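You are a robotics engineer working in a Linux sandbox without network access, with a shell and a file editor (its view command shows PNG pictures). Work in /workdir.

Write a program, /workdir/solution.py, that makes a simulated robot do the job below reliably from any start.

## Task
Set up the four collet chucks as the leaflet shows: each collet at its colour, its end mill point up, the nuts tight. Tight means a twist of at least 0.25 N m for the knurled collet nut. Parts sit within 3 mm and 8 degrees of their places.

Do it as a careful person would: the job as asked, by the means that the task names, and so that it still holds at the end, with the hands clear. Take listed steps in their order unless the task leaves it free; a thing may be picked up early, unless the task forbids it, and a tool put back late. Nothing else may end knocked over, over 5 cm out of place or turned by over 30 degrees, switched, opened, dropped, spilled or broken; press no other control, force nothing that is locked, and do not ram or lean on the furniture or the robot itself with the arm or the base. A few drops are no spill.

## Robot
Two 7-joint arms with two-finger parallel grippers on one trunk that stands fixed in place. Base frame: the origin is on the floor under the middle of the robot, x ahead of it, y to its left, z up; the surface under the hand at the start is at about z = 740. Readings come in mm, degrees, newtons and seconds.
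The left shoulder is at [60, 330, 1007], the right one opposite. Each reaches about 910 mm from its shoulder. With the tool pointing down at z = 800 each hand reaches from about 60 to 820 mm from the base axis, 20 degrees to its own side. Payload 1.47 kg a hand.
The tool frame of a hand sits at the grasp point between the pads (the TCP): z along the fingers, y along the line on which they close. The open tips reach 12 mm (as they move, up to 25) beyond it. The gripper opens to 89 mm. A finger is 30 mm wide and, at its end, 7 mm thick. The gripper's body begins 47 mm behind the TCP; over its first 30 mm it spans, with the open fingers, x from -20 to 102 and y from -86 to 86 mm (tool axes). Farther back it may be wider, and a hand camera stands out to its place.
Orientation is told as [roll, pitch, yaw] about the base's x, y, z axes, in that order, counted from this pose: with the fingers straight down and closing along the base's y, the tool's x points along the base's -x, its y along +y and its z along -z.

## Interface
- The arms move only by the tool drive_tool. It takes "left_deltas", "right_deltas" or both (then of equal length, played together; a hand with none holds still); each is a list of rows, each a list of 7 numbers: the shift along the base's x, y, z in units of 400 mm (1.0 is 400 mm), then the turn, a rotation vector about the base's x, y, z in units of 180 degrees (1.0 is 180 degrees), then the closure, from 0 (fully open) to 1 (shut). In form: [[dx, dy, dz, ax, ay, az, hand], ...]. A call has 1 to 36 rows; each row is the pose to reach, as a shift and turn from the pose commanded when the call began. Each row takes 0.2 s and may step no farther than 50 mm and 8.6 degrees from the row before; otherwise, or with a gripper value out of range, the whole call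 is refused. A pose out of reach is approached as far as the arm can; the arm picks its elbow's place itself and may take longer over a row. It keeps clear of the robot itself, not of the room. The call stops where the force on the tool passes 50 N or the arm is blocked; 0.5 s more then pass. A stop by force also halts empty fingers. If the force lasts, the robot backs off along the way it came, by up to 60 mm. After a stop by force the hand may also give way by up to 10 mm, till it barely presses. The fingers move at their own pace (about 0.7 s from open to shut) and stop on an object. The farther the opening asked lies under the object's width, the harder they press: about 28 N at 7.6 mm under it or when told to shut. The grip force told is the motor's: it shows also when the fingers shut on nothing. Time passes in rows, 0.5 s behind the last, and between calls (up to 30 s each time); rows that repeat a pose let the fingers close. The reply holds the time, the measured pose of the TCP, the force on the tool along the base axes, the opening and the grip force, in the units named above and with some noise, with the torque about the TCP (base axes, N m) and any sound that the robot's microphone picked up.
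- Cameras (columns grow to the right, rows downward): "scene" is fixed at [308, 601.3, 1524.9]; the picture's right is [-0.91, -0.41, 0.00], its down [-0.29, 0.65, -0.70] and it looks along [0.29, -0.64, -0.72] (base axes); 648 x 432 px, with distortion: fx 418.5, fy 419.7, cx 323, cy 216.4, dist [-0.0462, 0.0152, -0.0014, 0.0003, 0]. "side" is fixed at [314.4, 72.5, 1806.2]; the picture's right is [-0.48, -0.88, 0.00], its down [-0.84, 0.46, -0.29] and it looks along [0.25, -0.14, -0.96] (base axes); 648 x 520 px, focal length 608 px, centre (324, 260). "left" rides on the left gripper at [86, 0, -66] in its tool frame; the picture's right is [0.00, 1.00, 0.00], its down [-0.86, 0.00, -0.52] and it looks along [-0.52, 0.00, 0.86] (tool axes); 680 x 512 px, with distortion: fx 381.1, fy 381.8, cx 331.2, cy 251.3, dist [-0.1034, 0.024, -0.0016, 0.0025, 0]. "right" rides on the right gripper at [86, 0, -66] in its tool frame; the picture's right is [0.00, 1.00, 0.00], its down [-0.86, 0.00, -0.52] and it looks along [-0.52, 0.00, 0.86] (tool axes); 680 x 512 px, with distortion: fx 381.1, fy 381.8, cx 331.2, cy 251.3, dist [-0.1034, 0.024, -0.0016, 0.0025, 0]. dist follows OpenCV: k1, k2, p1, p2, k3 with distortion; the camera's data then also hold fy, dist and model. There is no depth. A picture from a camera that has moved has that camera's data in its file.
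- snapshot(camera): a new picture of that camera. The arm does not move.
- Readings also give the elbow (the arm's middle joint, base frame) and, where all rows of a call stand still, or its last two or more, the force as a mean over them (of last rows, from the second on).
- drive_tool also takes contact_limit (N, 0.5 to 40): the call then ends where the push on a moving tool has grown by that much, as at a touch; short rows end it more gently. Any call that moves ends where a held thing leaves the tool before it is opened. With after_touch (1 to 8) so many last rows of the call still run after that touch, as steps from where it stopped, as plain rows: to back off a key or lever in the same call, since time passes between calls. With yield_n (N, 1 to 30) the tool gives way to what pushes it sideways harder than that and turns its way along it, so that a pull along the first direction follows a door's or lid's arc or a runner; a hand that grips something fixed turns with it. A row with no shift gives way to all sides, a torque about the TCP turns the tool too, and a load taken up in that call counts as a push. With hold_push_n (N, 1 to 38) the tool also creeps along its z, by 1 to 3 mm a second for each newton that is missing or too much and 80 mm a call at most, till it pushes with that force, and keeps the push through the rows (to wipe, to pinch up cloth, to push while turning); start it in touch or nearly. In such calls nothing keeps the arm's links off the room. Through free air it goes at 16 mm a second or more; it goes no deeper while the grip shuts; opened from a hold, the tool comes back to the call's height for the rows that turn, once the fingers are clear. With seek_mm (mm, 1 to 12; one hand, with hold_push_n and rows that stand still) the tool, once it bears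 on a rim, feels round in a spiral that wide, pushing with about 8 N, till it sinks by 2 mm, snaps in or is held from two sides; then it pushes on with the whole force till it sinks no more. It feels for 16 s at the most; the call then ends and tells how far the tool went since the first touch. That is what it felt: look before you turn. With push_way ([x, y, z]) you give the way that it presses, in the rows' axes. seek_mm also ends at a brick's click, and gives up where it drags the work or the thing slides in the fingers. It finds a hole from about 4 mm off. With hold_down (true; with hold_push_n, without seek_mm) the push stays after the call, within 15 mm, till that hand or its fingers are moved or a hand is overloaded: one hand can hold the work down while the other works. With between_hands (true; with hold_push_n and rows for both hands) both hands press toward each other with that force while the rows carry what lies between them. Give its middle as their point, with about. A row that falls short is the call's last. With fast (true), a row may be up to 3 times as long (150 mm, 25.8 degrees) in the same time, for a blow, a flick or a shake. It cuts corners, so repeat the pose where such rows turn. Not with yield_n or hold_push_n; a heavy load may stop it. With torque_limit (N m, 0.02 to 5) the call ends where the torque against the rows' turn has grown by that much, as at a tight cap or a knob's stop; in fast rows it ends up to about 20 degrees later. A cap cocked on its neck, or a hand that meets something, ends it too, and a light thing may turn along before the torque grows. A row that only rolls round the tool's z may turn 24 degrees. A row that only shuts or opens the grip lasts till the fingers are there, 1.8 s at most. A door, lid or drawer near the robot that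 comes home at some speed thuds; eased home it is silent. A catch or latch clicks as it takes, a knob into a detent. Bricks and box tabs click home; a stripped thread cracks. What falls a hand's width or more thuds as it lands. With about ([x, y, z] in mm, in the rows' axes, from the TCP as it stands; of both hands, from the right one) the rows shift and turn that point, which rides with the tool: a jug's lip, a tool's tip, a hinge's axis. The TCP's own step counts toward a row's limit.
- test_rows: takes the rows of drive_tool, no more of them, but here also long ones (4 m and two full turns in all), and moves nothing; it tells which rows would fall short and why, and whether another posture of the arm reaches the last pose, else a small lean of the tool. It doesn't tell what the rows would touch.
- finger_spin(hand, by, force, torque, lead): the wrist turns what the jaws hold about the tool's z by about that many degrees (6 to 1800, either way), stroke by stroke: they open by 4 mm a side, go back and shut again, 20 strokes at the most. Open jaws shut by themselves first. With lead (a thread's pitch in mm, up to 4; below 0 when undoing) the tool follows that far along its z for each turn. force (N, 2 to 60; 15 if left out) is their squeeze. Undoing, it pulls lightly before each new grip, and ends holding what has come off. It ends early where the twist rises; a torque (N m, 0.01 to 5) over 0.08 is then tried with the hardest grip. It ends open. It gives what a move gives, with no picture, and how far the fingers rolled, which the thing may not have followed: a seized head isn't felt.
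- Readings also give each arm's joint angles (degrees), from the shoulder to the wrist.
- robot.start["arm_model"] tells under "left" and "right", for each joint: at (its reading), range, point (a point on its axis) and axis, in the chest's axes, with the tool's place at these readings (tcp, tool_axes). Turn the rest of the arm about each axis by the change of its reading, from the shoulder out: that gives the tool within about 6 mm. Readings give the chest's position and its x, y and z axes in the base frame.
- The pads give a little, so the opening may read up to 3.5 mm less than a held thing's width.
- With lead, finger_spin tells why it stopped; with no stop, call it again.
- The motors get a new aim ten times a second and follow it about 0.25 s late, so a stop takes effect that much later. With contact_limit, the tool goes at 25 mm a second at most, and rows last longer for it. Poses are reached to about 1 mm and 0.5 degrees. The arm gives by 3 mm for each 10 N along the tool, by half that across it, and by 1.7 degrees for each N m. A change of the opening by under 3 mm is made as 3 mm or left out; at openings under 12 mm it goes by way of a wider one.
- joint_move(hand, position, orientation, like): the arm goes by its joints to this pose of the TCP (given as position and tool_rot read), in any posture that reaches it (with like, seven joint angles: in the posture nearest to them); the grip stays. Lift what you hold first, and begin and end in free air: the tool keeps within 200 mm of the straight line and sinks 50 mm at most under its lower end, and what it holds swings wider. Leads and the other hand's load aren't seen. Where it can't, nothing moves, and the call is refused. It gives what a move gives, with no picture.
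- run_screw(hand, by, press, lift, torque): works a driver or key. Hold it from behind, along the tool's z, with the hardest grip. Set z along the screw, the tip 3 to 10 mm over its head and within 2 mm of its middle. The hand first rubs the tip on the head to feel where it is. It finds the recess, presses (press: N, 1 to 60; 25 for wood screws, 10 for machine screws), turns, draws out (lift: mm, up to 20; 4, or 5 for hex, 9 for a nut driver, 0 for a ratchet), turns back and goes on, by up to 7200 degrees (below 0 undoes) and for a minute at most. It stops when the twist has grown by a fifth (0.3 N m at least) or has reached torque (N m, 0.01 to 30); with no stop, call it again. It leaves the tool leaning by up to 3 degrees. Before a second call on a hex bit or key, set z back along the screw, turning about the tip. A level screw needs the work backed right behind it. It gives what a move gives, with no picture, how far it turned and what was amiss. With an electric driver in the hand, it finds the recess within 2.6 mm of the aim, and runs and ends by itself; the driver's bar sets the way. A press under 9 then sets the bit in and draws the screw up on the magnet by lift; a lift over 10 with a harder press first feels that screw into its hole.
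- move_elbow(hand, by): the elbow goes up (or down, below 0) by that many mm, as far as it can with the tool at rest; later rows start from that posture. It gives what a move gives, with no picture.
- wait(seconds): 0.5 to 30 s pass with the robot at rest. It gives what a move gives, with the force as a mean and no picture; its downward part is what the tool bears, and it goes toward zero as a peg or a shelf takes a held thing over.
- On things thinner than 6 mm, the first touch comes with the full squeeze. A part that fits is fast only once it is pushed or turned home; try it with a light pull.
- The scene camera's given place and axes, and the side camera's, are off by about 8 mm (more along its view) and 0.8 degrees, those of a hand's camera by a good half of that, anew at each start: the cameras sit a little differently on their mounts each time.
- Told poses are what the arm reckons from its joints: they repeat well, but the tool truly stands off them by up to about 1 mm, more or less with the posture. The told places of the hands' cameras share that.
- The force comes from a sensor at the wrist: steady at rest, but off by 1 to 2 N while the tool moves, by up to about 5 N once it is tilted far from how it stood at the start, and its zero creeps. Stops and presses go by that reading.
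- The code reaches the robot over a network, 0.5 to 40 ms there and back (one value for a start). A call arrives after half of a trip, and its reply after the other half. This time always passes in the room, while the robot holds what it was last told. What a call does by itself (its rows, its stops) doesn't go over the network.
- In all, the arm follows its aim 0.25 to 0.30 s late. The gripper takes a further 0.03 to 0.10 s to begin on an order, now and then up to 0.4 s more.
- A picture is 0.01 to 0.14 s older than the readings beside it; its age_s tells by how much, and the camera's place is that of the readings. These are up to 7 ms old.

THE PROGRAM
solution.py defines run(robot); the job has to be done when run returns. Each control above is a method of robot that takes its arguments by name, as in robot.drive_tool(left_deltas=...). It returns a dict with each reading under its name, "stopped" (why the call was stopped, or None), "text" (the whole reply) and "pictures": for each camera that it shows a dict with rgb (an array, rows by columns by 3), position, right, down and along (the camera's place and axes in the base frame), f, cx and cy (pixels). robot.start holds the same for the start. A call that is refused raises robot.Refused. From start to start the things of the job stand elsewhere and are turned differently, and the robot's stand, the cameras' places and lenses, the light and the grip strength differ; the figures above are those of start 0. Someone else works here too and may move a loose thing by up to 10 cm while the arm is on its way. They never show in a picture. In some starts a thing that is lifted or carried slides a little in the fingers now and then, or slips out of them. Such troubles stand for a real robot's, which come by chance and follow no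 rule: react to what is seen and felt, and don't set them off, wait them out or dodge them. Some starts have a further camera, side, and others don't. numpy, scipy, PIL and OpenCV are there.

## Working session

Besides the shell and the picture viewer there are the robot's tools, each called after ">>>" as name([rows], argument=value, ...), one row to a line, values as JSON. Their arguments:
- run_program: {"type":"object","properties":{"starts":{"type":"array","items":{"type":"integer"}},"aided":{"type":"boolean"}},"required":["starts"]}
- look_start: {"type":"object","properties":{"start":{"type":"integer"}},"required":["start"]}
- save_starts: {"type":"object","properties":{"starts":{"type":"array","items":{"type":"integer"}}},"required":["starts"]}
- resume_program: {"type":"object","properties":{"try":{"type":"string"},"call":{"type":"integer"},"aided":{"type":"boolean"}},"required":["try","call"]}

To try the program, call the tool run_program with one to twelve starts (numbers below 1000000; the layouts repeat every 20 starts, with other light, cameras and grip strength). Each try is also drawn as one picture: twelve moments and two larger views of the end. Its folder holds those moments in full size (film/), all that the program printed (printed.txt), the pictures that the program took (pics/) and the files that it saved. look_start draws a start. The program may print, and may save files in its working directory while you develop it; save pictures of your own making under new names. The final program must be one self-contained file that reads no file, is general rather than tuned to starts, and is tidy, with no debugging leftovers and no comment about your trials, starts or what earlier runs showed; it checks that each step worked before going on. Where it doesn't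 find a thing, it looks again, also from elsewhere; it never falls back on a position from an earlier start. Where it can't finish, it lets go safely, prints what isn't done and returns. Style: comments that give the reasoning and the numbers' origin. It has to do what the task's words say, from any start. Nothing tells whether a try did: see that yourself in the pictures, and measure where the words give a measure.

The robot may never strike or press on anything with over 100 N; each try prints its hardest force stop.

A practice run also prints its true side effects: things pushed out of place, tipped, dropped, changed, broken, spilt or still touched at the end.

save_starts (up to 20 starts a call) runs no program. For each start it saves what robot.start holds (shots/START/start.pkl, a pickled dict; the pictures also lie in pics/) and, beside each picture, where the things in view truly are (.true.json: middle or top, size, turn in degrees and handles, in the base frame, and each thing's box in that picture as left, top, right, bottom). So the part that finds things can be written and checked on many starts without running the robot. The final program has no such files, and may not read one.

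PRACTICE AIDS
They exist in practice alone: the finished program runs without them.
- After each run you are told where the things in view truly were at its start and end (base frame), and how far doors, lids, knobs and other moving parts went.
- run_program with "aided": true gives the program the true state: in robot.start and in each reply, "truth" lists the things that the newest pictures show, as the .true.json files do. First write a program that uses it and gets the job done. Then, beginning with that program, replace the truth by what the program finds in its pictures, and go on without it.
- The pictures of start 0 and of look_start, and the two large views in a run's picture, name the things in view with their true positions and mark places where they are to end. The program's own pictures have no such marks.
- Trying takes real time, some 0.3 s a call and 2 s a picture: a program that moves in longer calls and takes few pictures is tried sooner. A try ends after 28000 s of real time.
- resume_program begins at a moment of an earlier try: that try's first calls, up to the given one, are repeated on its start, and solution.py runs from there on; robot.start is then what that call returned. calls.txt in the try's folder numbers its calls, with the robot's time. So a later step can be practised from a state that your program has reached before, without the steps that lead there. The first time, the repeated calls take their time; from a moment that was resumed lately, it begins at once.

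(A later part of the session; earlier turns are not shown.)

```bash
cd /workdir && ls && ls runs && du -sh runs/* | tail -30 && df -h . && wc -l src/* && cat dev/tail.py
```

```text
__pycache__
dev
pics
runs
shots
solution.py
src
start0
015_start1
015_start3
016_start11
016_start12
016_start13
016_start18
016_start19
016_start4
016_start6
016_start7
021_start120
021_start123
021_start132
021_start135
022_start141
022_start145
022_start146
022_start148
022_start149
022_start150
022_start153
022_start157
55M	runs/015_start1
42M	runs/015_start3
157M	runs/016_start11
44M	runs/016_start12
42M	runs/016_start13
107M	runs/016_start18
83M	runs/016_start19
55M	runs/016_start4
60M	runs/016_start6
136M	runs/016_start7
71M	runs/021_start120
60M	runs/021_start123
170M	runs/021_start132
177M	runs/021_start135
431M	runs/022_start141
340M	runs/022_start145
473M	runs/022_start146
173M	runs/022_start148
325M	runs/022_start149
299M	runs/022_start150
259M	runs/022_start153
276M	runs/022_start157
Filesystem      Size  Used Avail Use% Mounted on
/dev/vda        252G  5.4G   76G   7% /
    74 src/a_head.py
   190 src/b_arm.py
   158 src/c_view.py
   132 src/d_things.py
   235 src/e_parts.py
   292 src/f_bench.py
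   345 src/g_plan.py
   525 src/h_job.py
  1951 total


# ================= development logging
import pickle, time, traceback, os
DROP_RATE, DROP_MAX, DROP_KIND = 1.0, 12, dict(chuck=0.12, collet=0.33, mill=0.5, nut=0.28)
np.set_printoptions(precision=1, suppress=True, linewidth=220)
cv2.setNumThreads(1)
_LOG = open('log.txt', 'w'); _S = dict(depth=0, n=0, calls=0, clock=0, truth=[], t0=time.time(), job=None)
_NM = {'collet chuck':'chuck','knurled collet nut':'nut','six millimetre end mill':'red mill','eight millimetre end mill':'yellow mill','ten millimetre end mill':'green mill','twelve millimetre end mill':'blue mill'}
def log(*a): print(f"{_S['calls']:4d} {_S['clock']:6.1f} " + ' ' * _S['depth'], *a, file=_LOG, flush=True)
def _tilt(p): return round(math.degrees(math.acos(np.clip(p.axis[2], -1, 1))))
def _true(p):
    t = [t for t in _S['truth'] if _NM.get(t['name'], t['name']) == p.name]
    if not t: return ''
    t = min(t, key=lambda t: np.linalg.norm(p.middle() - t['centre'])); return f" err{p.middle() - t['centre']} T{t['tilt']}"
def _fmt(x):
    if isinstance(x, Part): return f"<{x.name} {x.middle()} t{_tilt(x)} s{x.score:.2f}{'!' * x.sure}>"
    if isinstance(x, Arm): return x.side
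    if isinstance(x, Stance): return f"[c{x.cost:.1f} {x.p} z{(x.R[:,2]*10).round().astype(int)} q{None if x.q is None else x.q.round().astype(int)}]"
    if isinstance(x, Grasp): return f"G({x.part.name} foot{x.foot} ax{x.axis*57.3} o{x.opening})"
    if isinstance(x, Fixture): return f"{x.name}{x.pose}"
    if isinstance(x, View): return f"v{x.n}"
    if isinstance(x, (list, tuple)): return '(' + ' '.join(_fmt(y) for y in x[:5]) + ')'
    if isinstance(x, (float, np.floating)): return f"{x:.2f}"
    return str(x)
def _wrap(cls, name, before=True, extra=None):
    f = getattr(cls, name)
    def g(self, *a, **k):
        if before: log(name, *map(_fmt, a))
        _S['depth'] += 1; t = time.process_time()
        try: r = f(self, *a, **k)
        finally: _S['depth'] -= 1
        t = time.process_time() - t
        if r is not None or extra or not before: log(' =' if before else name + ' =', _fmt(r), extra(self, *a) if extra else '', f'cpu{t:.1f}' if t > 1 else '')
        return r
    setattr(cls, name, g)
for _n in ('survey', 'inspect', 'drag', 'take', 'set_down', 'put_in', 'lower', 'plan', 'park', 'tighten'): _wrap(Job, _n)
_wrap(Job, 'advance'); _wrap(Job, 'confirm')
_wrap(Job, 'calibrate', extra=lambda s, a: f"{[a.mount for a in s.arms]} {_fmt(s.bench.fixtures['block'])} true{[(t['centre'],t['yaw']) for t in _S['truth'] if 'block' in t['name']]}")
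_wrap(Job, 'check_hold', False, lambda s, a, v: _fmt(a.grasp) + _true(a.grasp.carried(a.p, a.R)))
_wrap(Job, 'find_keys', False, lambda s, a: f"proud {s.proud(a):.1f} q{a.q.round()}")
_wrap(Job, 'close_on', False, lambda s, a, p, *_: f"w{a.width} off{a.p - p}")
_wrap(Job, 'height_seen', False, lambda s, a, p, *k: f"mark {_S.get('mark'):.2f}" + _true(p))
_wrap(Job, 'let_go', False); _wrap(Job, 'straighten', False, lambda s, a, _: _fmt(a.grasp))
_wrap(Job, 'bring_block', False, lambda s: f"stretch {stretch(s.bench.fixtures['block'], s.bench.fixtures['block'].pose, s.arms):.0f} moved {s.bench.fixtures['block'].pose - s.block_home}")
_ffit = Fixture.fit
def _ff(self, views, *a):
    b = self.pose; r = _ffit(self, views, *a); _S['fit'] = f"{self.name} v{views[0].n if views else ''} {r:.2f} d{self.pose - b}"; return r
Fixture.fit = _ff
_wrap(Bench, 'unmoved', False, lambda s, f, v: _S.pop('fit', 'few'))
_wrap(Bench, 'locate', False, lambda s, n, v: _fmt(s.fixtures.get(n)))
_cal = calibrate
def calibrate(*a):
    r = _cal(*a); log(f'calibrate = {r:.2f}'); return r
_wrap(Bench, 'measure', False, lambda s, v: f"{s.low} {s.high}")
_wrap(Bench, 'take_stock', False, lambda s, *a: ' '.join(_fmt(p) for p in s.parts if not p.sure) + f" | weakest {min([p.score for p in s.parts if p.sure and p.socket is None] or [9]):.2f} missing {dict(s.missing())}")
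_slide = Bench.slide
def _sl(self, part, views, reach, *a):
    f = part.foot; r = _slide(self, part, views, reach, *a); _S['mark'] = r
    if reach == 4.5: log('lastlook', f'{r:.2f}', part.foot - f, _true(part))
    return r
Bench.slide = _sl
_shoot = Job.shoot
class _Spy:
    def __init__(s, r): s.r = r; s.start = r.start; s.Refused = r.Refused
    def __getattr__(s, n):
        def f(**k):
            try: r = getattr(s.r, n)(**k)
            except s.Refused as e: _S['calls'] += 1; log('REFUSED', n, str(e)[:300], k if n == 'joint_move' else ''); raise
            _S['calls'] += 1; _S['clock'] = r.get('clock', _S['clock'])
            if n == 'snapshot': _S['pic'] = r['pictures'][k['camera']]; _S['truth'] = r.get('truth') or []; return r
            h = k.get('hand') or ('left' if 'left_deltas' in k else 'right'); q = np.array(r[h + '_joint angles'])
            opts = {a: b for a, b in k.items() if a in ('contact_limit', 'hold_push_n', 'seek_mm', 'torque_limit', 'by')}
            if n == 'joint_move' and np.abs(q - k["like"]).max() > 16: log('posture off', (q - k['like']).round(), np.array(k['like']).round())
            if r['stopped'] or 'hold_push_n' in k or n == 'finger_spin':
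                log(n, opts, r[h + '_position'], 'F', r[h + '_force'], 'M', r[h + '_moment'], 'w', r[h + '_grip_width'], str(r['stopped'])[:150], r.get('fingers rolled', ''), r.get('strokes', ''), q.round() if n == 'finger_spin' else '')
            odd = {a: b for a, b in r.items() if not a.startswith(('left_', 'right_', 'chest')) and a not in ('clock', 'text', 'stopped', 'pictures', 'truth', 'fingers rolled', 'strokes', 'stops so far') and not a.startswith(('hardest', 'stopped')) and 'joints allow' not in a}
            if odd: log('ODD', str(odd)[:300])
            return r
        return f
def _sh(self, arm):
    v = _shoot(self, arm); v.n = _S['n']; _S['n'] += 1; pic = dict(_S['pic']); rgb = pic.pop('rgb')
    cv2.imwrite(f'v{v.n:03d}.png', np.asarray(rgb)[:, :, ::-1]); b = self.bench
    pic.update(tp=arm.p, tR=arm.R, w=arm.width, truth=_S['truth'], side=arm.side, q=arm.q, mount=arm.mount.copy(), calls=_S['calls'],
               grasp=arm.grasp and (arm.grasp.part.name, arm.grasp.foot, arm.grasp.axis, arm.grasp.width, arm.grasp.opening),
               fixtures={n: f.pose for n, f in b.fixtures.items()}, parts=[(p.name, p.foot, p.axis, p.score, p.sure, p.socket) for p in b.parts])
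    pickle.dump(pic, open(f'v{v.n:03d}.pk', 'wb'))
    if b.mat.any() and not os.path.exists('bench.pk'): pickle.dump((b.low, b.high, b.mat, b.leaflet), open('bench.pk', 'wb'))
    return v
Job.shoot = _sh
_print = print
def print(*a, **k):
    if 'file' not in k: log('PRINT', *a)
    _print(*a, **k)
DROP = float(os.environ.get('DROP', 0)) or DROP_RATE
_rng = np.random.default_rng(); _travel = Job.travel
def _tr(self, arm, stance, opening=None):
    if arm.grasp and _S.get('drops', 0) < DROP_MAX and _rng.random() < DROP * DROP_KIND[arm.grasp.part.shape.kind]:
        _S['drops'] = _S.get('drops', 0) + 1
        start, postures, end = Room(self.bench).route(arm, stance, 0); share = _rng.uniform(-0.1, 1.0)
        self.parked.discard(arm); g = arm.grasp; wide = min(g.width + 12, 89)
        if np.linalg.norm(start.above - arm.p) > 5: arm.move(start.above)
        poses, last = [], (arm.aim_p, arm.aim_R)
        for q in np.linspace(arm.q, postures[0], 300):
            p, R = arm.forward(q)[:2]
            if np.linalg.norm(p - last[0]) > 40 or np.linalg.norm(turn_between(last[1], R)) > 7: last = (p, R); poses.append(last)
        k = min(max(int(share * len(poses)), 0), 30); poses = poses[:k + 4]
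        if poses:
            rows = [[*((p - arm.aim_p) / 400), *(turn_between(arm.aim_R, R) / 180), 1.0 if i < k else 1 - wide / 89] for i, (p, R) in enumerate(poses)]
            arm.read(self.robot.drive_tool(**{arm.side + '_deltas': rows})); arm.aim_p, arm.aim_R = poses[-1]
        log('DROP', _fmt(g.carried(*(poses[min(k, len(poses) - 1)] if poses else last))))
        arm.grasp = None; arm.grip(min(g.width + 30, 89))
        raise Trouble('dropped on purpose')
    return _travel(self, arm, stance, opening)
Job.travel = _tr
SKEW = 0.0
_put = Job.put_in
def _pi(self, arm, socket):
    g = arm.grasp; kind = g.part.shape.kind
    if g.lean() < 70 and _rng.random() < SKEW * (0.9 if kind in ('mill', 'nut') else 0.3):
        part = g.carried(arm.p, arm.R); pads = arm.p + arm.R[:, 2] * (tip_reach(g.width) - 10)
        a, s = _rng.choice([-1, 1]) * _rng.uniform(4, 7.5), _rng.uniform(0, 6); T = turn(arm.R[:, 1] * a)
        g.note(part.moved(pads + T @ (part.foot - pads) + s * UP, T @ part.axis), arm.p, arm.R); log('SKEW', kind, round(a, 1), round(s, 1), 'lean', round(g.lean()))
    return _put(self, arm, socket)
Job.put_in = _pi
_adv, _wo, _cnt = Job.advance, Job.work_on, Counter()
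def _advance(self, kind, socket):
    try: return _adv(self, kind, socket)
    except Trouble as t:
        if 'on purpose' not in str(t): _cnt[kind, socket] += 1
        raise
def _work_on(self, kind, socket):
    if _cnt[kind, socket] < 6: _wo(self, kind, socket)
Job.advance, Job.work_on = _advance, _work_on
def run(robot):
    pickle.dump({k: v for k, v in robot.start.items() if k != 'pictures'}, open('start.pk', 'wb'))
    try: Job(_Spy(robot)).run()
    except Exception: log(traceback.format_exc()); raise
    finally:
        import resource
        log('END real', round(time.time() - _S['t0']), 'cpu', round(time.process_time()), 'MB', resource.getrusage(0).ru_maxrss // 1000, 'pictures', _S['n'])
```

```bash
cd /workdir && cat src/a* src/b*
```

```text
import itertools
import math
import re
from collections import Counter, namedtuple
from functools import cached_property, lru_cache

import cv2
import numpy as np
from scipy import ndimage
from scipy.spatial.transform import Rotation

AHEAD, LEFT, UP = np.eye(3)


class Trouble(Exception):
    """A step did not work; the caller may look again and retry."""


class OutOfReach(Trouble):
    """The arm went only part of the way, without meeting anything."""


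class Misfit(Trouble):
    """The jaws shut on something other than what the pictures promised."""


def unit(v):
    v = np.asarray(v, float)
    return v / np.linalg.norm(v, axis=-1, keepdims=True)


def turn(vector_deg):
    """Rotation matrix of a rotation vector given in degrees."""
    return cv2.Rodrigues(np.radians(np.asarray(vector_deg, float)))[0]


def turn_between(a, b):
    """Rotation vector (degrees, base axes) that takes orientation a to b."""
    return np.degrees(cv2.Rodrigues(b @ a.T)[0].ravel())


def heading(deg):
    return np.array([math.cos(math.radians(deg)), math.sin(math.radians(deg)), 0.0])


def bearing(v):
    return math.degrees(math.atan2(v[1], v[0]))


def wrap(deg, period=360.0):
    return (deg + period / 2) % period - period / 2


def flat(v):
    return np.array([v[0], v[1], 0.0])


def at_height(p, z):
    return np.array([p[0], p[1], z], float)


def ramp(x, low, high):
    return np.clip((x - low) / (high - low), 0, 1)


def box_corners(low, high):
    return np.array(list(itertools.product(*zip(low, high))), float)


def frames_about(axis, toward):
    """Rows: the direction across each axis that is nearest to toward, the other one across, and the axis."""
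    toward = toward + 1e-6 * np.array([1, 2, 3])   # never quite along the axis
    first = unit(toward - np.sum(toward * axis, axis=-1, keepdims=True) * axis)
    return np.stack([first, np.cross(axis, first), axis], axis=-2)

# ---------------------------------------------------------------- the arms

FINGERS_DOWN = np.diag([-1.0, 1.0, -1.0])
FULL_OPENING = 89.0
CAMERA_PLACE = np.array([86.0, 0.0, -66.0])                                         # in the tool frame
CAMERA_AXES = np.array([[0, 1, 0], [-0.857, 0, -0.515], [-0.515, 0, 0.857]]).T      # right, down, along
LINK_RADIUS = 48.0


def tool_axes(yaw, lean=0.0):
    """Fingers down, turned by yaw; a lean above 0 lifts the camera's side."""
    return turn(UP * yaw) @ turn(LEFT * lean) @ FINGERS_DOWN


def tip_reach(opening):
    """How far the tips stand beyond the TCP: 12 mm open, 25 mm at most, on a 55 mm link."""
    return math.sqrt(55.0 ** 2 - (opening / 2 - 9.0) ** 2) - 30.0


@lru_cache(maxsize=None)
def hand_boxes(opening):
    """The hand as boxes in its tool frame, measured in pictures of it: low corners, high corners, all corners."""
    tip, half = tip_reach(opening), opening / 2
    boxes = [((-26, -50, -150), (26, 50, -44)),      # palm
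             ((-40, -40, -200), (40, 40, -75)),      # motor and wrist
             ((-58, -25, -118), (-30, 25, -80)),     # plug
             ((38, -22, -126), (110, 22, -62))]      # camera
    for low, high in (((-15, half, tip - 24), (15, half + 8, tip)),             # finger tip
                      ((-15, half, tip - 62), (15, half + 15, tip - 24)),       # finger
                      ((-19, half - 8, -85), (19, half + 42, tip - 58))):       # knuckle
        boxes += [(low, high), ((low[0], -high[1], low[2]), (high[0], -low[1], high[2]))]
    return *np.array(boxes).transpose(1, 0, 2), np.array([box_corners(*box) for box in boxes])


class Arm:
    def __init__(self, robot, side):
        self.robot, self.side = robot, side
        model = robot.start["arm_model"][side]
        chest = np.array(robot.start["chest position"], float)
        self.model_angles, self.limits = np.array(model["at"], float), np.array(model["range"], float)
        self.points, self.axes = np.array(model["point"], float) + chest, unit(model["axis"])
        self.model_tcp = np.array(model["tcp"], float) + chest
        self.model_tool = Rotation.from_matrix(np.array(model["tool_axes"], float).T).as_matrix()
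        self.shoulder = self.points[0]
        self.rest = at_height(self.shoulder + 240 * AHEAD, 1320)   # where its hand waits: so high that the other arm passes underneath
        self.sense = float(np.sign(self.axes[0][2]))   # the two arms count their lengthwise joints opposite ways
        self.mount = np.zeros(6)                       # how far its camera sits off the told place: shift and turn
        self.caution = 0.0                             # added to its links' clearance once they have met something
        self.grasp = None
        self.read(robot.start)
        self.aim_p, self.aim_R, self.opening = self.p, self.R, FULL_OPENING

    def read(self, reply):
        def get(name):
            return np.array(reply[f"{self.side}_{name}"], float)

        self.p, self.q, self.width = get("position"), get("joint angles"), float(get("grip_width"))
        self.R = Rotation.from_euler("xyz", get("tool_rot"), degrees=True).as_matrix() @ FINGERS_DOWN
        return reply

    def load(self):
        """The part that the hand holds, where it is now."""
        return self.grasp.carried(self.p, self.R)

    def pads(self):
        """About where the pads bear on what they hold."""
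        return self.p + self.R[:, 2] * (tip_reach(self.grasp.width) - 10)

    def forward(self, q):
        """TCP, tool axes, and each joint's point and axis at the joint angles q."""
        R, t = np.eye(3), np.zeros(3)
        points, axes = [], []
        for point, axis, change in zip(self.points, self.axes, q - self.model_angles):
            points.append(R @ point + t)
            axes.append(R @ axis)
            R = R @ turn(axis * change)
            t = points[-1] - R @ point
        return R @ self.model_tcp + t, R @ self.model_tool, np.array(points), np.array(axes)

    def links(self, q):
        """Middles of spheres round the elbow, which bulges to the right, the forearm and the wrist."""
        _, _, points, axes = self.forward(q)
        return np.array([points[3], points[3] - 90 * axes[3], (points[3] + points[5]) / 2,
                         points[5] - 57 * axes[5], points[5] + 22 * axes[5]])

    def posture(self, p, R, seed):
        """Joint angles for a pose, found from a seed whose third joint stays; None if they aren't well within range."""
        q, free = np.array(seed, float), [0, 1, 3, 4, 5, 6]
        for _ in range(20):
            at, axes_now, points, axes = self.forward(q)
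            error = np.r_[p - at, 200 * np.radians(turn_between(axes_now, R))]   # 200 mm a radian weighs a turn like a shift
            if np.linalg.norm(error) < 1.0:
                q = wrap(q)
                # The elbow is straight at 23 degrees, and the wrist's axes line up at 0.
                usable = np.all((q > self.limits[:, 0] + 8) & (q < self.limits[:, 1] - 8)) and q[3] > 40 and abs(q[5]) > 15
                return q if usable else None
            J = np.c_[np.cross(axes, at - points), 200 * axes][free].T
            step = np.degrees(np.linalg.solve(J.T @ J + 100 * np.eye(6), J.T @ error))
            q[free] += step * min(1.0, 40 / np.abs(step).max())
        return None

    def postures(self, p, R):
        """Postures for a pose: with the elbow straight up, then swung to either side."""
        # The wrist lies 247 mm behind the TCP and 76 mm off the tool's axis, 645 mm from the shoulder at the most.
        behind = p - 247 * R[:, 2] - self.shoulder
        along = behind @ R[:, 2]
        if math.hypot(along, math.sqrt(behind @ behind - along ** 2) - 76) > 645:
            return
        for swivel in (0, -30, 30, -60, 60):
            seed = np.array([self.sense * bearing(behind) - 0.8 * swivel, 15, swivel, 100, 0, 65, 0], float)
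            start = self.forward(seed)[1]
            seed[6] = self.sense * turn_between(start, R) @ start[:, 2]
            q = self.posture(p, R, seed)
            if q is not None:
                yield q

    def drive(self, poses, opening=None, **options):
        """Play (position, axes) poses as rows, keeping track of the commanded pose. Tells why it stopped, if it did."""
        if opening is not None:
            self.opening = opening
        for first in range(0, len(poses), 36):
            batch = poses[first:first + 36]
            rows = [[*((p - self.aim_p) / 400), *(turn_between(self.aim_R, R) / 180), 1 - self.opening / FULL_OPENING] for p, R in batch]
            stop = self.read(self.robot.drive_tool(**{f"{self.side}_deltas": rows}, **options))["stopped"]
            self.aim_p, self.aim_R = (self.p, self.R) if stop or "hold_push_n" in options else batch[-1]
            if stop:
                return self.mind(stop)
        return None

    def mind(self, stop):
        if stop and "left the tool" in stop:
            self.grasp = None
            raise Trouble(f"the part slipped out of the {self.side} hand")
        return stop

    def line(self, p=None, R=None, step=30.0, angle=8.0):
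        """Poses along a straight line from the commanded pose."""
        shift = np.zeros(3) if p is None else p - self.aim_p
        swing = np.zeros(3) if R is None else turn_between(self.aim_R, R)
        n = max(1, math.ceil(np.linalg.norm(shift) / step), math.ceil(np.linalg.norm(swing) / angle))
        return [(self.aim_p + shift * i / n, turn(swing * i / n) @ self.aim_R) for i in range(1, n + 1)]

    def move(self, p=None, R=None, opening=None, step=30.0):
        """A straight move through free air, which has to arrive."""
        stop = self.drive(self.line(p, R, step), opening)
        gap, twist = self.p - self.aim_p, turn_between(self.aim_R, self.R)
        # What is left between the measured and the commanded pose goes into the books; scatter counts only half.
        self.aim_p = self.aim_p + gap * (0.5 if np.linalg.norm(gap) < 1.5 else 1.0)
        self.aim_R = turn(twist * (0.5 if np.linalg.norm(twist) < 0.8 else 1.0)) @ self.aim_R
        if stop:
            raise Trouble(f"the {self.side} hand was stopped: {stop}")
        if np.linalg.norm(gap) > 12:
            raise OutOfReach(f"the {self.side} hand fell short")

    def feel(self, p, limit):
        """Go slowly toward p until something pushes back with the limit (N). True if something did."""
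        return bool(self.drive(self.line(p, step=5.0), contact_limit=limit))

    def seek(self, width):
        """Push down lightly, feeling round in a spiral this wide (mm) for a hole."""
        self.drive([(self.aim_p, self.aim_R)] * 3, hold_push_n=5, seek_mm=width, push_way=[0, 0, -1])

    def grip(self, opening):
        self.drive([(self.aim_p, self.aim_R)], opening)

    def swing(self, q, retreat=True):
        """Go straight in joint angles, in stretches short enough for the tool to stay near a straight line.
        An arm that meets something goes back the way it came."""
        came_from, count = self.q, math.ceil(max(np.abs(q - self.q)[:6].max(), 1) / 50)
        for like in np.linspace(self.q, q, count + 1)[1:]:
            p, R, _, _ = self.forward(like)
            orientation = Rotation.from_matrix(R @ FINGERS_DOWN).as_euler("xyz", degrees=True)
            stop = self.read(self.robot.joint_move(hand=self.side, position=list(p), orientation=list(orientation), like=list(like)))["stopped"]
            self.aim_p, self.aim_R = self.p, self.R
            if self.mind(stop):
                if retreat:
                    self.caution += 15
                    self.swing(came_from, retreat=False)
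                raise Trouble(f"the {self.side} arm was stopped: {stop}")

    def spin(self, **options):
        """finger_spin. Tells how far the fingers rolled, and at what twist (N m) they were stopped; None if they weren't."""
        reply = self.read(self.robot.finger_spin(hand=self.side, **options))
        self.aim_p, self.aim_R, self.opening = self.p, self.R, min(self.width, FULL_OPENING)
        rolled, stop = reply.get("fingers rolled", 0.0), reply["stopped"]
        if not stop:
            return rolled, None
        told = re.search(r"([\d.]+) N m", stop)   # the strokes may slip before the torque asked for is reached
        return rolled, float(told[1]) if told else options.get("torque", 0.0) * ("torque asked" in stop)
```

```bash
cd /workdir && cat src/c* src/d*
```

```text
# ---------------------------------------------------------------- pictures

# Colours as (log R/G, log B/G) with their spread; these ratios hardly change with the light.
TINTS = {"red": (0.82, -0.09, 0.22), "yellow": (0.17, -1.0, 0.22), "green": (-0.55, -0.42, 0.15),
         "blue": (-0.37, 0.47, 0.22), "gold": (0.2, -0.7, 0.22), "wood": (0.26, -0.25, 0.12),
         "mat": (-0.24, -0.1, 0.12), "grey": (0.01, -0.02, 0.12)}


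class View:
    """A hand camera's picture without distortion, and where it was taken from."""

    BORDER = 36  # the corners move out this far when the distortion is taken away

    def __init__(self, picture, mount, hand):
        """mount: the camera's shared correction (shift, turn). hand: the corners of the hand's boxes."""
        self.mount = mount
        self.told_place = np.array(picture["position"], float)
        self.told_axes = Rotation.from_matrix(np.array([picture[k] for k in ("right", "down", "along")], float).T).as_matrix()
        lens = np.array([[picture["f"], 0, picture["cx"]], [0, picture.get("fy", picture["f"]), picture["cy"]], [0, 0, 1]], float)
        self.lens = lens.copy()
        self.lens[:2, 2] += self.BORDER
        height, width = picture["rgb"].shape[:2]
        size = (width + 2 * self.BORDER, height + 2 * self.BORDER)
        u, v = cv2.initUndistortRectifyMap(lens, np.array(picture.get("dist", [0.0] * 5), float), None, self.lens, size, cv2.CV_32FC1)
        rgb = cv2.remap(np.asarray(picture["rgb"], np.uint8), u, v, cv2.INTER_CUBIC, borderMode=cv2.BORDER_REPLICATE)
        # Logarithms make an edge on a black nut count as much as one on a bright face; 12 counts damp the grain.
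        logs = np.log(cv2.GaussianBlur(rgb.astype(np.float32), (0, 0), 0.7) + 12)
        self.logs = np.round((logs - 2.4) * 79).astype(np.uint8)
        self.free = np.uint8(255) * ((u > 2) & (u < width - 3) & (v > 2) & (v < height - 3))
        for corners in hand:
            self.paint(self.free, corners, 0)
        self.free = cv2.erode(self.free, np.ones((7, 7), np.uint8))
        self.cover, self.maps = 255 - self.free, {}

    def pose(self, mount=None):
        mount = self.mount if mount is None else mount
        return self.told_place + self.told_axes @ mount[:3], self.told_axes @ turn(mount[3:])

    def project(self, points, mount=None):
        place, axes = self.pose(mount)
        lens = self.lens @ axes.T
        image = points.reshape(-1, 3) @ lens.T.astype(points.dtype) - (lens @ place).astype(points.dtype)
        return (image[:, :2] / np.maximum(image[:, 2:], 1e-3)).reshape(*points.shape[:-1], 2)

    def plane(self, corner, z, cell):
        """The mapping from a level raster, with rows along x and columns along y, to the picture."""
        place, axes = self.pose()
        return self.lens @ axes.T @ np.c_[cell * LEFT, cell * AHEAD, np.r_[corner, z] - place]

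    @staticmethod
    def pick(image, pixels):
        """The image's values at (column, row) pairs; 0 outside."""
        pixels = np.clip(pixels, -9, 9999).astype(np.float32)
        values = cv2.remap(image, pixels.reshape(-1, pixels.shape[-2], 2), None, cv2.INTER_LINEAR)
        return values.reshape(pixels.shape[:-1] + image.shape[2:]).astype(np.float32)

    def paint(self, image, points, value):
        """Fill the outline of a convex thing in the image."""
        place, axes = self.pose()
        points = points[(points - place) @ axes[:, 2] > 5]
        if len(points) > 2:
            cv2.fillConvexPoly(image, cv2.convexHull(np.round(self.project(points)).astype(np.int32)), value)

    def hide_behind(self, solids):
        """Note for each pixel the height (in mm over 700) under which these convex things hide others."""
        cover = np.zeros_like(self.free)
        for points in sorted(solids, key=lambda points: points[:, 2].max()):
            self.paint(cover, points, min(round(points[:, 2].max()) - 701, 255))
        self.cover = np.maximum(cover, 255 - self.free)

    def shows(self, points, pixels=None):
        pixels = self.project(points) if pixels is None else pixels
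        return self.pick(255 - self.cover, pixels) > np.maximum(955 - points[..., 2], 1)

    def likeness(self, colour):
        """Map (0 to 255) of how much each pixel looks like a colour, like "dark" or "bright" metal,
        or "foreign", which is anything but mat and wood."""
        if colour == "foreign":
            return 255 - np.maximum(self.likeness("mat"), self.likeness("wood"))
        if colour not in self.maps:
            logs = self.logs.astype(np.float32) / 79
            red, blue = logs[..., 0] - logs[..., 1], logs[..., 2] - logs[..., 1]
            r, b, spread = TINTS.get(colour, TINTS["grey"])
            value = np.exp(-0.5 * np.square((np.square(red - r) + np.square(blue - b)) / spread ** 2 / 2))
            if colour not in TINTS:
                # The green mat is the yardstick for brightness.
                mat = (self.likeness("mat") > 128) & (self.free > 0)
                light = logs[..., 1] - (np.median(logs[..., 1][mat]) if mat.sum() > 5000 else 2.45)
                value = ramp(-light, 0.2, 0.7) * np.maximum(value, ramp(-light, 1.0, 1.3)) if colour == "dark" \
                    else ramp(light, -0.15, 0.3) * value
            self.maps[colour] = np.uint8(255 * value)
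        return self.maps[colour]

    def edge_field(self, blur):
        """Edge directions as doubled angles (cos, sin), from -127 to 127: plain texture averages out."""
        if blur not in self.maps:
            logs = self.logs.astype(np.float32) / 79
            gx, gy = cv2.Scharr(logs, -1, 1, 0) / 32, cv2.Scharr(logs, -1, 0, 1) / 32
            xx, yy, xy = (cv2.GaussianBlur(cv2.transform(g, np.full((1, 3), 1 / 3)), (0, 0), 0.7) for g in (gx * gx, gy * gy, gx * gy))
            field = np.dstack([xx - yy, 2 * xy]) / (xx + yy + 0.04 ** 2)[..., None]  # slopes under 4 % a pixel are faint
            self.maps[blur] = np.uint8(128.5 + 127 * cv2.GaussianBlur(field, (0, 0), blur))
        return self.maps[blur]

    def find_edges(self, pixels, along, reach):
        """For pixels on a model's edges: the nearest clear edge across each, within reach (pixels).
        Gives the edge's pixel, the direction across it and a weight (0 where there is none)."""
        across = along @ np.array([[0.0, 1.0], [-1.0, 0.0]])
        steps = np.arange(-reach - 1.5, reach + 1.51, 0.5)
        line = pixels[:, None] + steps[:, None] * across[:, None]
        profile = sum(self.pick(self.logs, line + k * along[:, None]) for k in (-1.2, 0, 1.2)) / (3 * 79)
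        slope = np.sqrt(np.mean(np.square(profile[:, 3:] - profile[:, :-3]), axis=2)) / 1.5
        steps = steps[:-3] + 0.75
        peaks = (slope[:, 1:-1] >= slope[:, :-2]) & (slope[:, 1:-1] > slope[:, 2:])
        merit = peaks * np.sqrt(slope[:, 1:-1]) * np.exp(-0.5 * (steps[1:-1] / reach) ** 2)
        rows, best = np.arange(len(pixels)), merit.argmax(1) + 1
        before, top, after = (slope[rows, best + k] for k in (-1, 0, 1))
        offset = steps[best] + np.clip(0.25 * (before - after) / np.minimum(before - 2 * top + after, -1e-9), -0.5, 0.5)
        found = pixels + offset[:, None] * across
        weight = ramp(top, 0.015, 0.06) * (merit.max(1) > 0) * (self.pick(self.free, found) > 250)
        return found, across, weight


def fit_edges(views, values, edges, reaches, stiffness):
    """Move a model onto the edges in the pictures.
    edges(values, view) gives a function of the values and the camera's mount: the seen points and their tangents.
    stiffness holds each value to where it began (pixels a unit). Also gives the share of points that met an edge."""
    start, values = np.array(values, float), np.array(values, float)
    stiffness = np.broadcast_to(stiffness, start.shape) ** 2
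    for reach in reaches:
        rows, gaps, weights = [], [], []
        for view in views:
            model = edges(values, view)
            points, tangents, mount = model(values)
            pixels = view.project(points, mount)
            seen = view.shows(points, pixels)
            if np.sum(seen) < 4:
                continue
            along = unit(view.project(points + 0.1 * tangents, mount) - pixels + 1e-9)
            found, across, weight = view.find_edges(pixels[seen], along[seen], reach)

            def gap(changed):
                moved, _, mount = model(changed)
                return np.sum((view.project(moved[seen], mount) - found) * across, axis=1)

            gaps.append(gap(values))
            rows.append(np.array([(gap(values + 0.01 * step) - gaps[-1]) / 0.01 for step in np.eye(len(values))]).T)
            weights.append(weight)
        if not rows:
            return values, 0.0
        rows, gaps, weights = np.vstack(rows), np.concatenate(gaps), np.concatenate(weights)
        change = np.zeros(len(values))
        for _ in range(4):
            trust = weights / (1 + ((gaps + rows @ change) / (0.4 * reach)) ** 2)
            change = -np.linalg.solve(rows.T @ (trust[:, None] * rows) + np.diag(stiffness),
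                                      rows.T @ (trust * gaps) + stiffness * (values - start))
        values += change
    return values, float(np.mean(weights * (np.abs(gaps + rows @ change) < 1.2)))

# ---------------------------------------------------------------- block, tray and rack

TABLE = 740.0
COLOURS = ("red", "yellow", "green", "blue")   # along the block, which labels them 6, 8, 10 and 12 mm
SOCKETS = (-105.0, -35.0, 35.0, 105.0)
# Half length, half width and height of the top face, all measured in calibrated pictures.
FIXTURES = {"block": (140.0, 35.0, 802.0), "tray": (132.5, 94.0, 756.0), "rack": (85.0, 79.0, 804.0)}
BLOCK_PLATE = (152.0, 55.0, 748.0)
KEY_HEIGHT = 6.0                                     # two keys beside each socket take the slots in a chuck's flange
AREA = np.array([[200.0, -720.0], [960.0, 720.0]])   # what the two arms can see of the bench


def area_grid(cell):
    x, y = np.meshgrid(*(np.arange(*AREA[:, k], cell) for k in (0, 1)), indexing="ij")
    return np.dstack([x, y, np.zeros_like(x)])


def stroke(a, b, step=5.0):
    """Points and tangents on a straight edge in the plane z = 0, clear of its corners."""
    a, b = np.array([*a, 0.0]), np.array([*b, 0.0])
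    n = max(1, round(np.linalg.norm(b - a) / step))
    return np.c_[a + np.outer((np.arange(n) + 0.5) / n, b - a), np.tile(unit(b - a), (n, 1))]


def rectangle(a, b):
    corners = [(-a, -b), (a, -b), (a, b), (-a, b), (-a, -b)]
    return np.vstack([stroke(*pair) for pair in zip(corners, corners[1:])])


class Fixture:
    def __init__(self, name, pose):
        self.name, self.pose = name, np.array(pose, float)   # x, y and the yaw of its length
        self.length, self.width, self.top = FIXTURES[name]
        edges = [rectangle(self.length, self.width)]
        if name == "block":
            for x in SOCKETS:   # the colour tabs are 48 by 8 mm
                edges += [stroke((x - 24, -27), (x + 24, -27))]
                edges += [stroke((x + end, -28.5), (x + end, -33.5), 1.7) for end in (-24, 24)]
        self.edges = np.vstack(edges)

    def place(self, local, pose=None):
        """Base coordinates of points given from the middle of the top face."""
        x, y, yaw = self.pose if pose is None else pose
        return np.asarray(local, float) @ turn(UP * yaw).T + [x, y, self.top]

    def local(self, points):
        return (points - self.place([0, 0, 0])) @ turn(UP * self.pose[2])

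    def socket(self, index):
        return self.place([SOCKETS[index], 0, 0])

    def corners(self):
        return self.place([[x * self.length, y * self.width, 0] for x, y in ((-1, -1), (1, -1), (1, 1), (-1, 1))])

    def box(self, margin):
        """The corners of a box round it, down to the bench."""
        a, b = self.length + margin, self.width + margin
        return self.place(box_corners((-a, -b, TABLE - self.top), (a, b, 0)))

    def rims(self):
        """Points on the edges that a hand could brush."""
        rims = [self.place(self.edges[:, :3])]
        if self.name == "block":
            rims.append(self.place(rectangle(*BLOCK_PLATE[:2])[:, :3] + UP * (BLOCK_PLATE[2] - self.top)))
            rims.append(self.place([[x + dx, y, KEY_HEIGHT] for x in SOCKETS for dx in (-7, 0, 7) for y in (-24, -17, 17, 24)]))
        return np.vstack(rims)

    def outline(self, pose):
        """Points and tangents on its edges, were it at this pose."""
        return self.place(self.edges[:, :3], pose), self.edges[:, 3:] @ turn(UP * pose[2]).T

    def fit(self, views, reaches, stiffness=0.1):
        """Move the pose onto the edges in the views; gives the share of the edges that was found."""
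        self.pose, share = fit_edges(views, self.pose, lambda _, view: lambda pose: (*self.outline(pose), view.mount), reaches, stiffness)
        return share


def calibrate(fixtures, mounts, views):
    """Fit the fixtures' poses together with the mounts of the cameras that took the views; gives the share of edges found.
    Only with the fixtures all over the pictures does a camera's roll show apart from their yaw."""
    first = 3 * len(fixtures)
    stiffness = [0.1] * first + [0.3, 0.3, 0.3, 3, 3, 3] * len(mounts)

    def edges(_, view):
        k = first + 6 * [mount is view.mount for mount in mounts].index(True)
        return lambda v: (*map(np.vstack, zip(*map(Fixture.outline, fixtures, v[:first].reshape(-1, 3)))), v[k:k + 6])

    values = np.concatenate([*(fixture.pose for fixture in fixtures), *mounts])
    # A mount may be 10 mm off, enough to mistake one edge for the next, so each is tried from several guesses.
    for k, mount in enumerate(mounts):
        own = [view for view in views if view.mount is mount]
        guesses = np.tile(values, (9, 1))
        guesses[1:, first + 6 * k:first + 6 * k + 3] += box_corners((-4, -4, -5), (4, 4, 5))
        values = max((fit_edges(own, guess, edges, (10, 7, 5, 3), stiffness) for guess in guesses), key=lambda fit: fit[1])[0]
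    values, share = fit_edges(views, values, edges, (6, 4, 3, 2, 2), stiffness)
    for fixture, pose in zip(fixtures, values[:first].reshape(-1, 3)):
        fixture.pose = pose
    for mount, found in zip(mounts, values[first:].reshape(-1, 6)):
        mount[:] = found
    return share


def find_fixture(name, views):
    """Slide the top face's pattern of colours over the bench at every turn. None if it fits nowhere."""
    a, b, top = FIXTURES[name]
    if name == "block":
        spots = [(colour, x + dx, -31, 1 / 12) for colour, x in zip(COLOURS, SOCKETS) for dx in (-16, 0, 16)]
    else:
        rim = [(x, y) for x in np.linspace(-1, 1, 6) for y in np.linspace(-1, 1, 6) if max(abs(x), abs(y)) == 1]
        spots = [("wood", x * (a - 9), y * (b - 9), 1 / 20) for x, y in rim]
        spots += [("wood", x * (a + 12), y * (b + 12), -1 / 20) for x, y in rim]
    cell = 4.0
    grid = area_grid(cell) + UP * top
    totals, count = {colour: 0.0 for colour, *_ in spots}, 1e-3
    for view in views:
        pixels = view.project(grid)
        seen = view.pick(view.free, pixels) / 255
        count = count + seen
        for colour in totals:
            totals[colour] = totals[colour] + seen * view.pick(view.likeness(colour), pixels) / 255
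    pad = 50
    layers = {colour: np.pad(cv2.GaussianBlur(total / np.maximum(count, 1), (0, 0), 1.0), pad) for colour, total in totals.items()}
    best = (-1.0, None)
    for yaw in range(0, 360 if name == "block" else 180, 2):
        score = np.zeros(grid.shape[:2], np.float32)
        for colour, x, y, weight in spots:
            i, j = pad + np.round((turn(UP * yaw) @ [x, y, 0])[:2] / cell).astype(int)
            score += weight * layers[colour][i:i + score.shape[0], j:j + score.shape[1]]
        at = np.unravel_index(score.argmax(), score.shape)
        best = max(best, (float(score[at]), (*grid[at][:2], yaw)))
    return Fixture(name, best[1]) if best[0] > 0.2 else None
```

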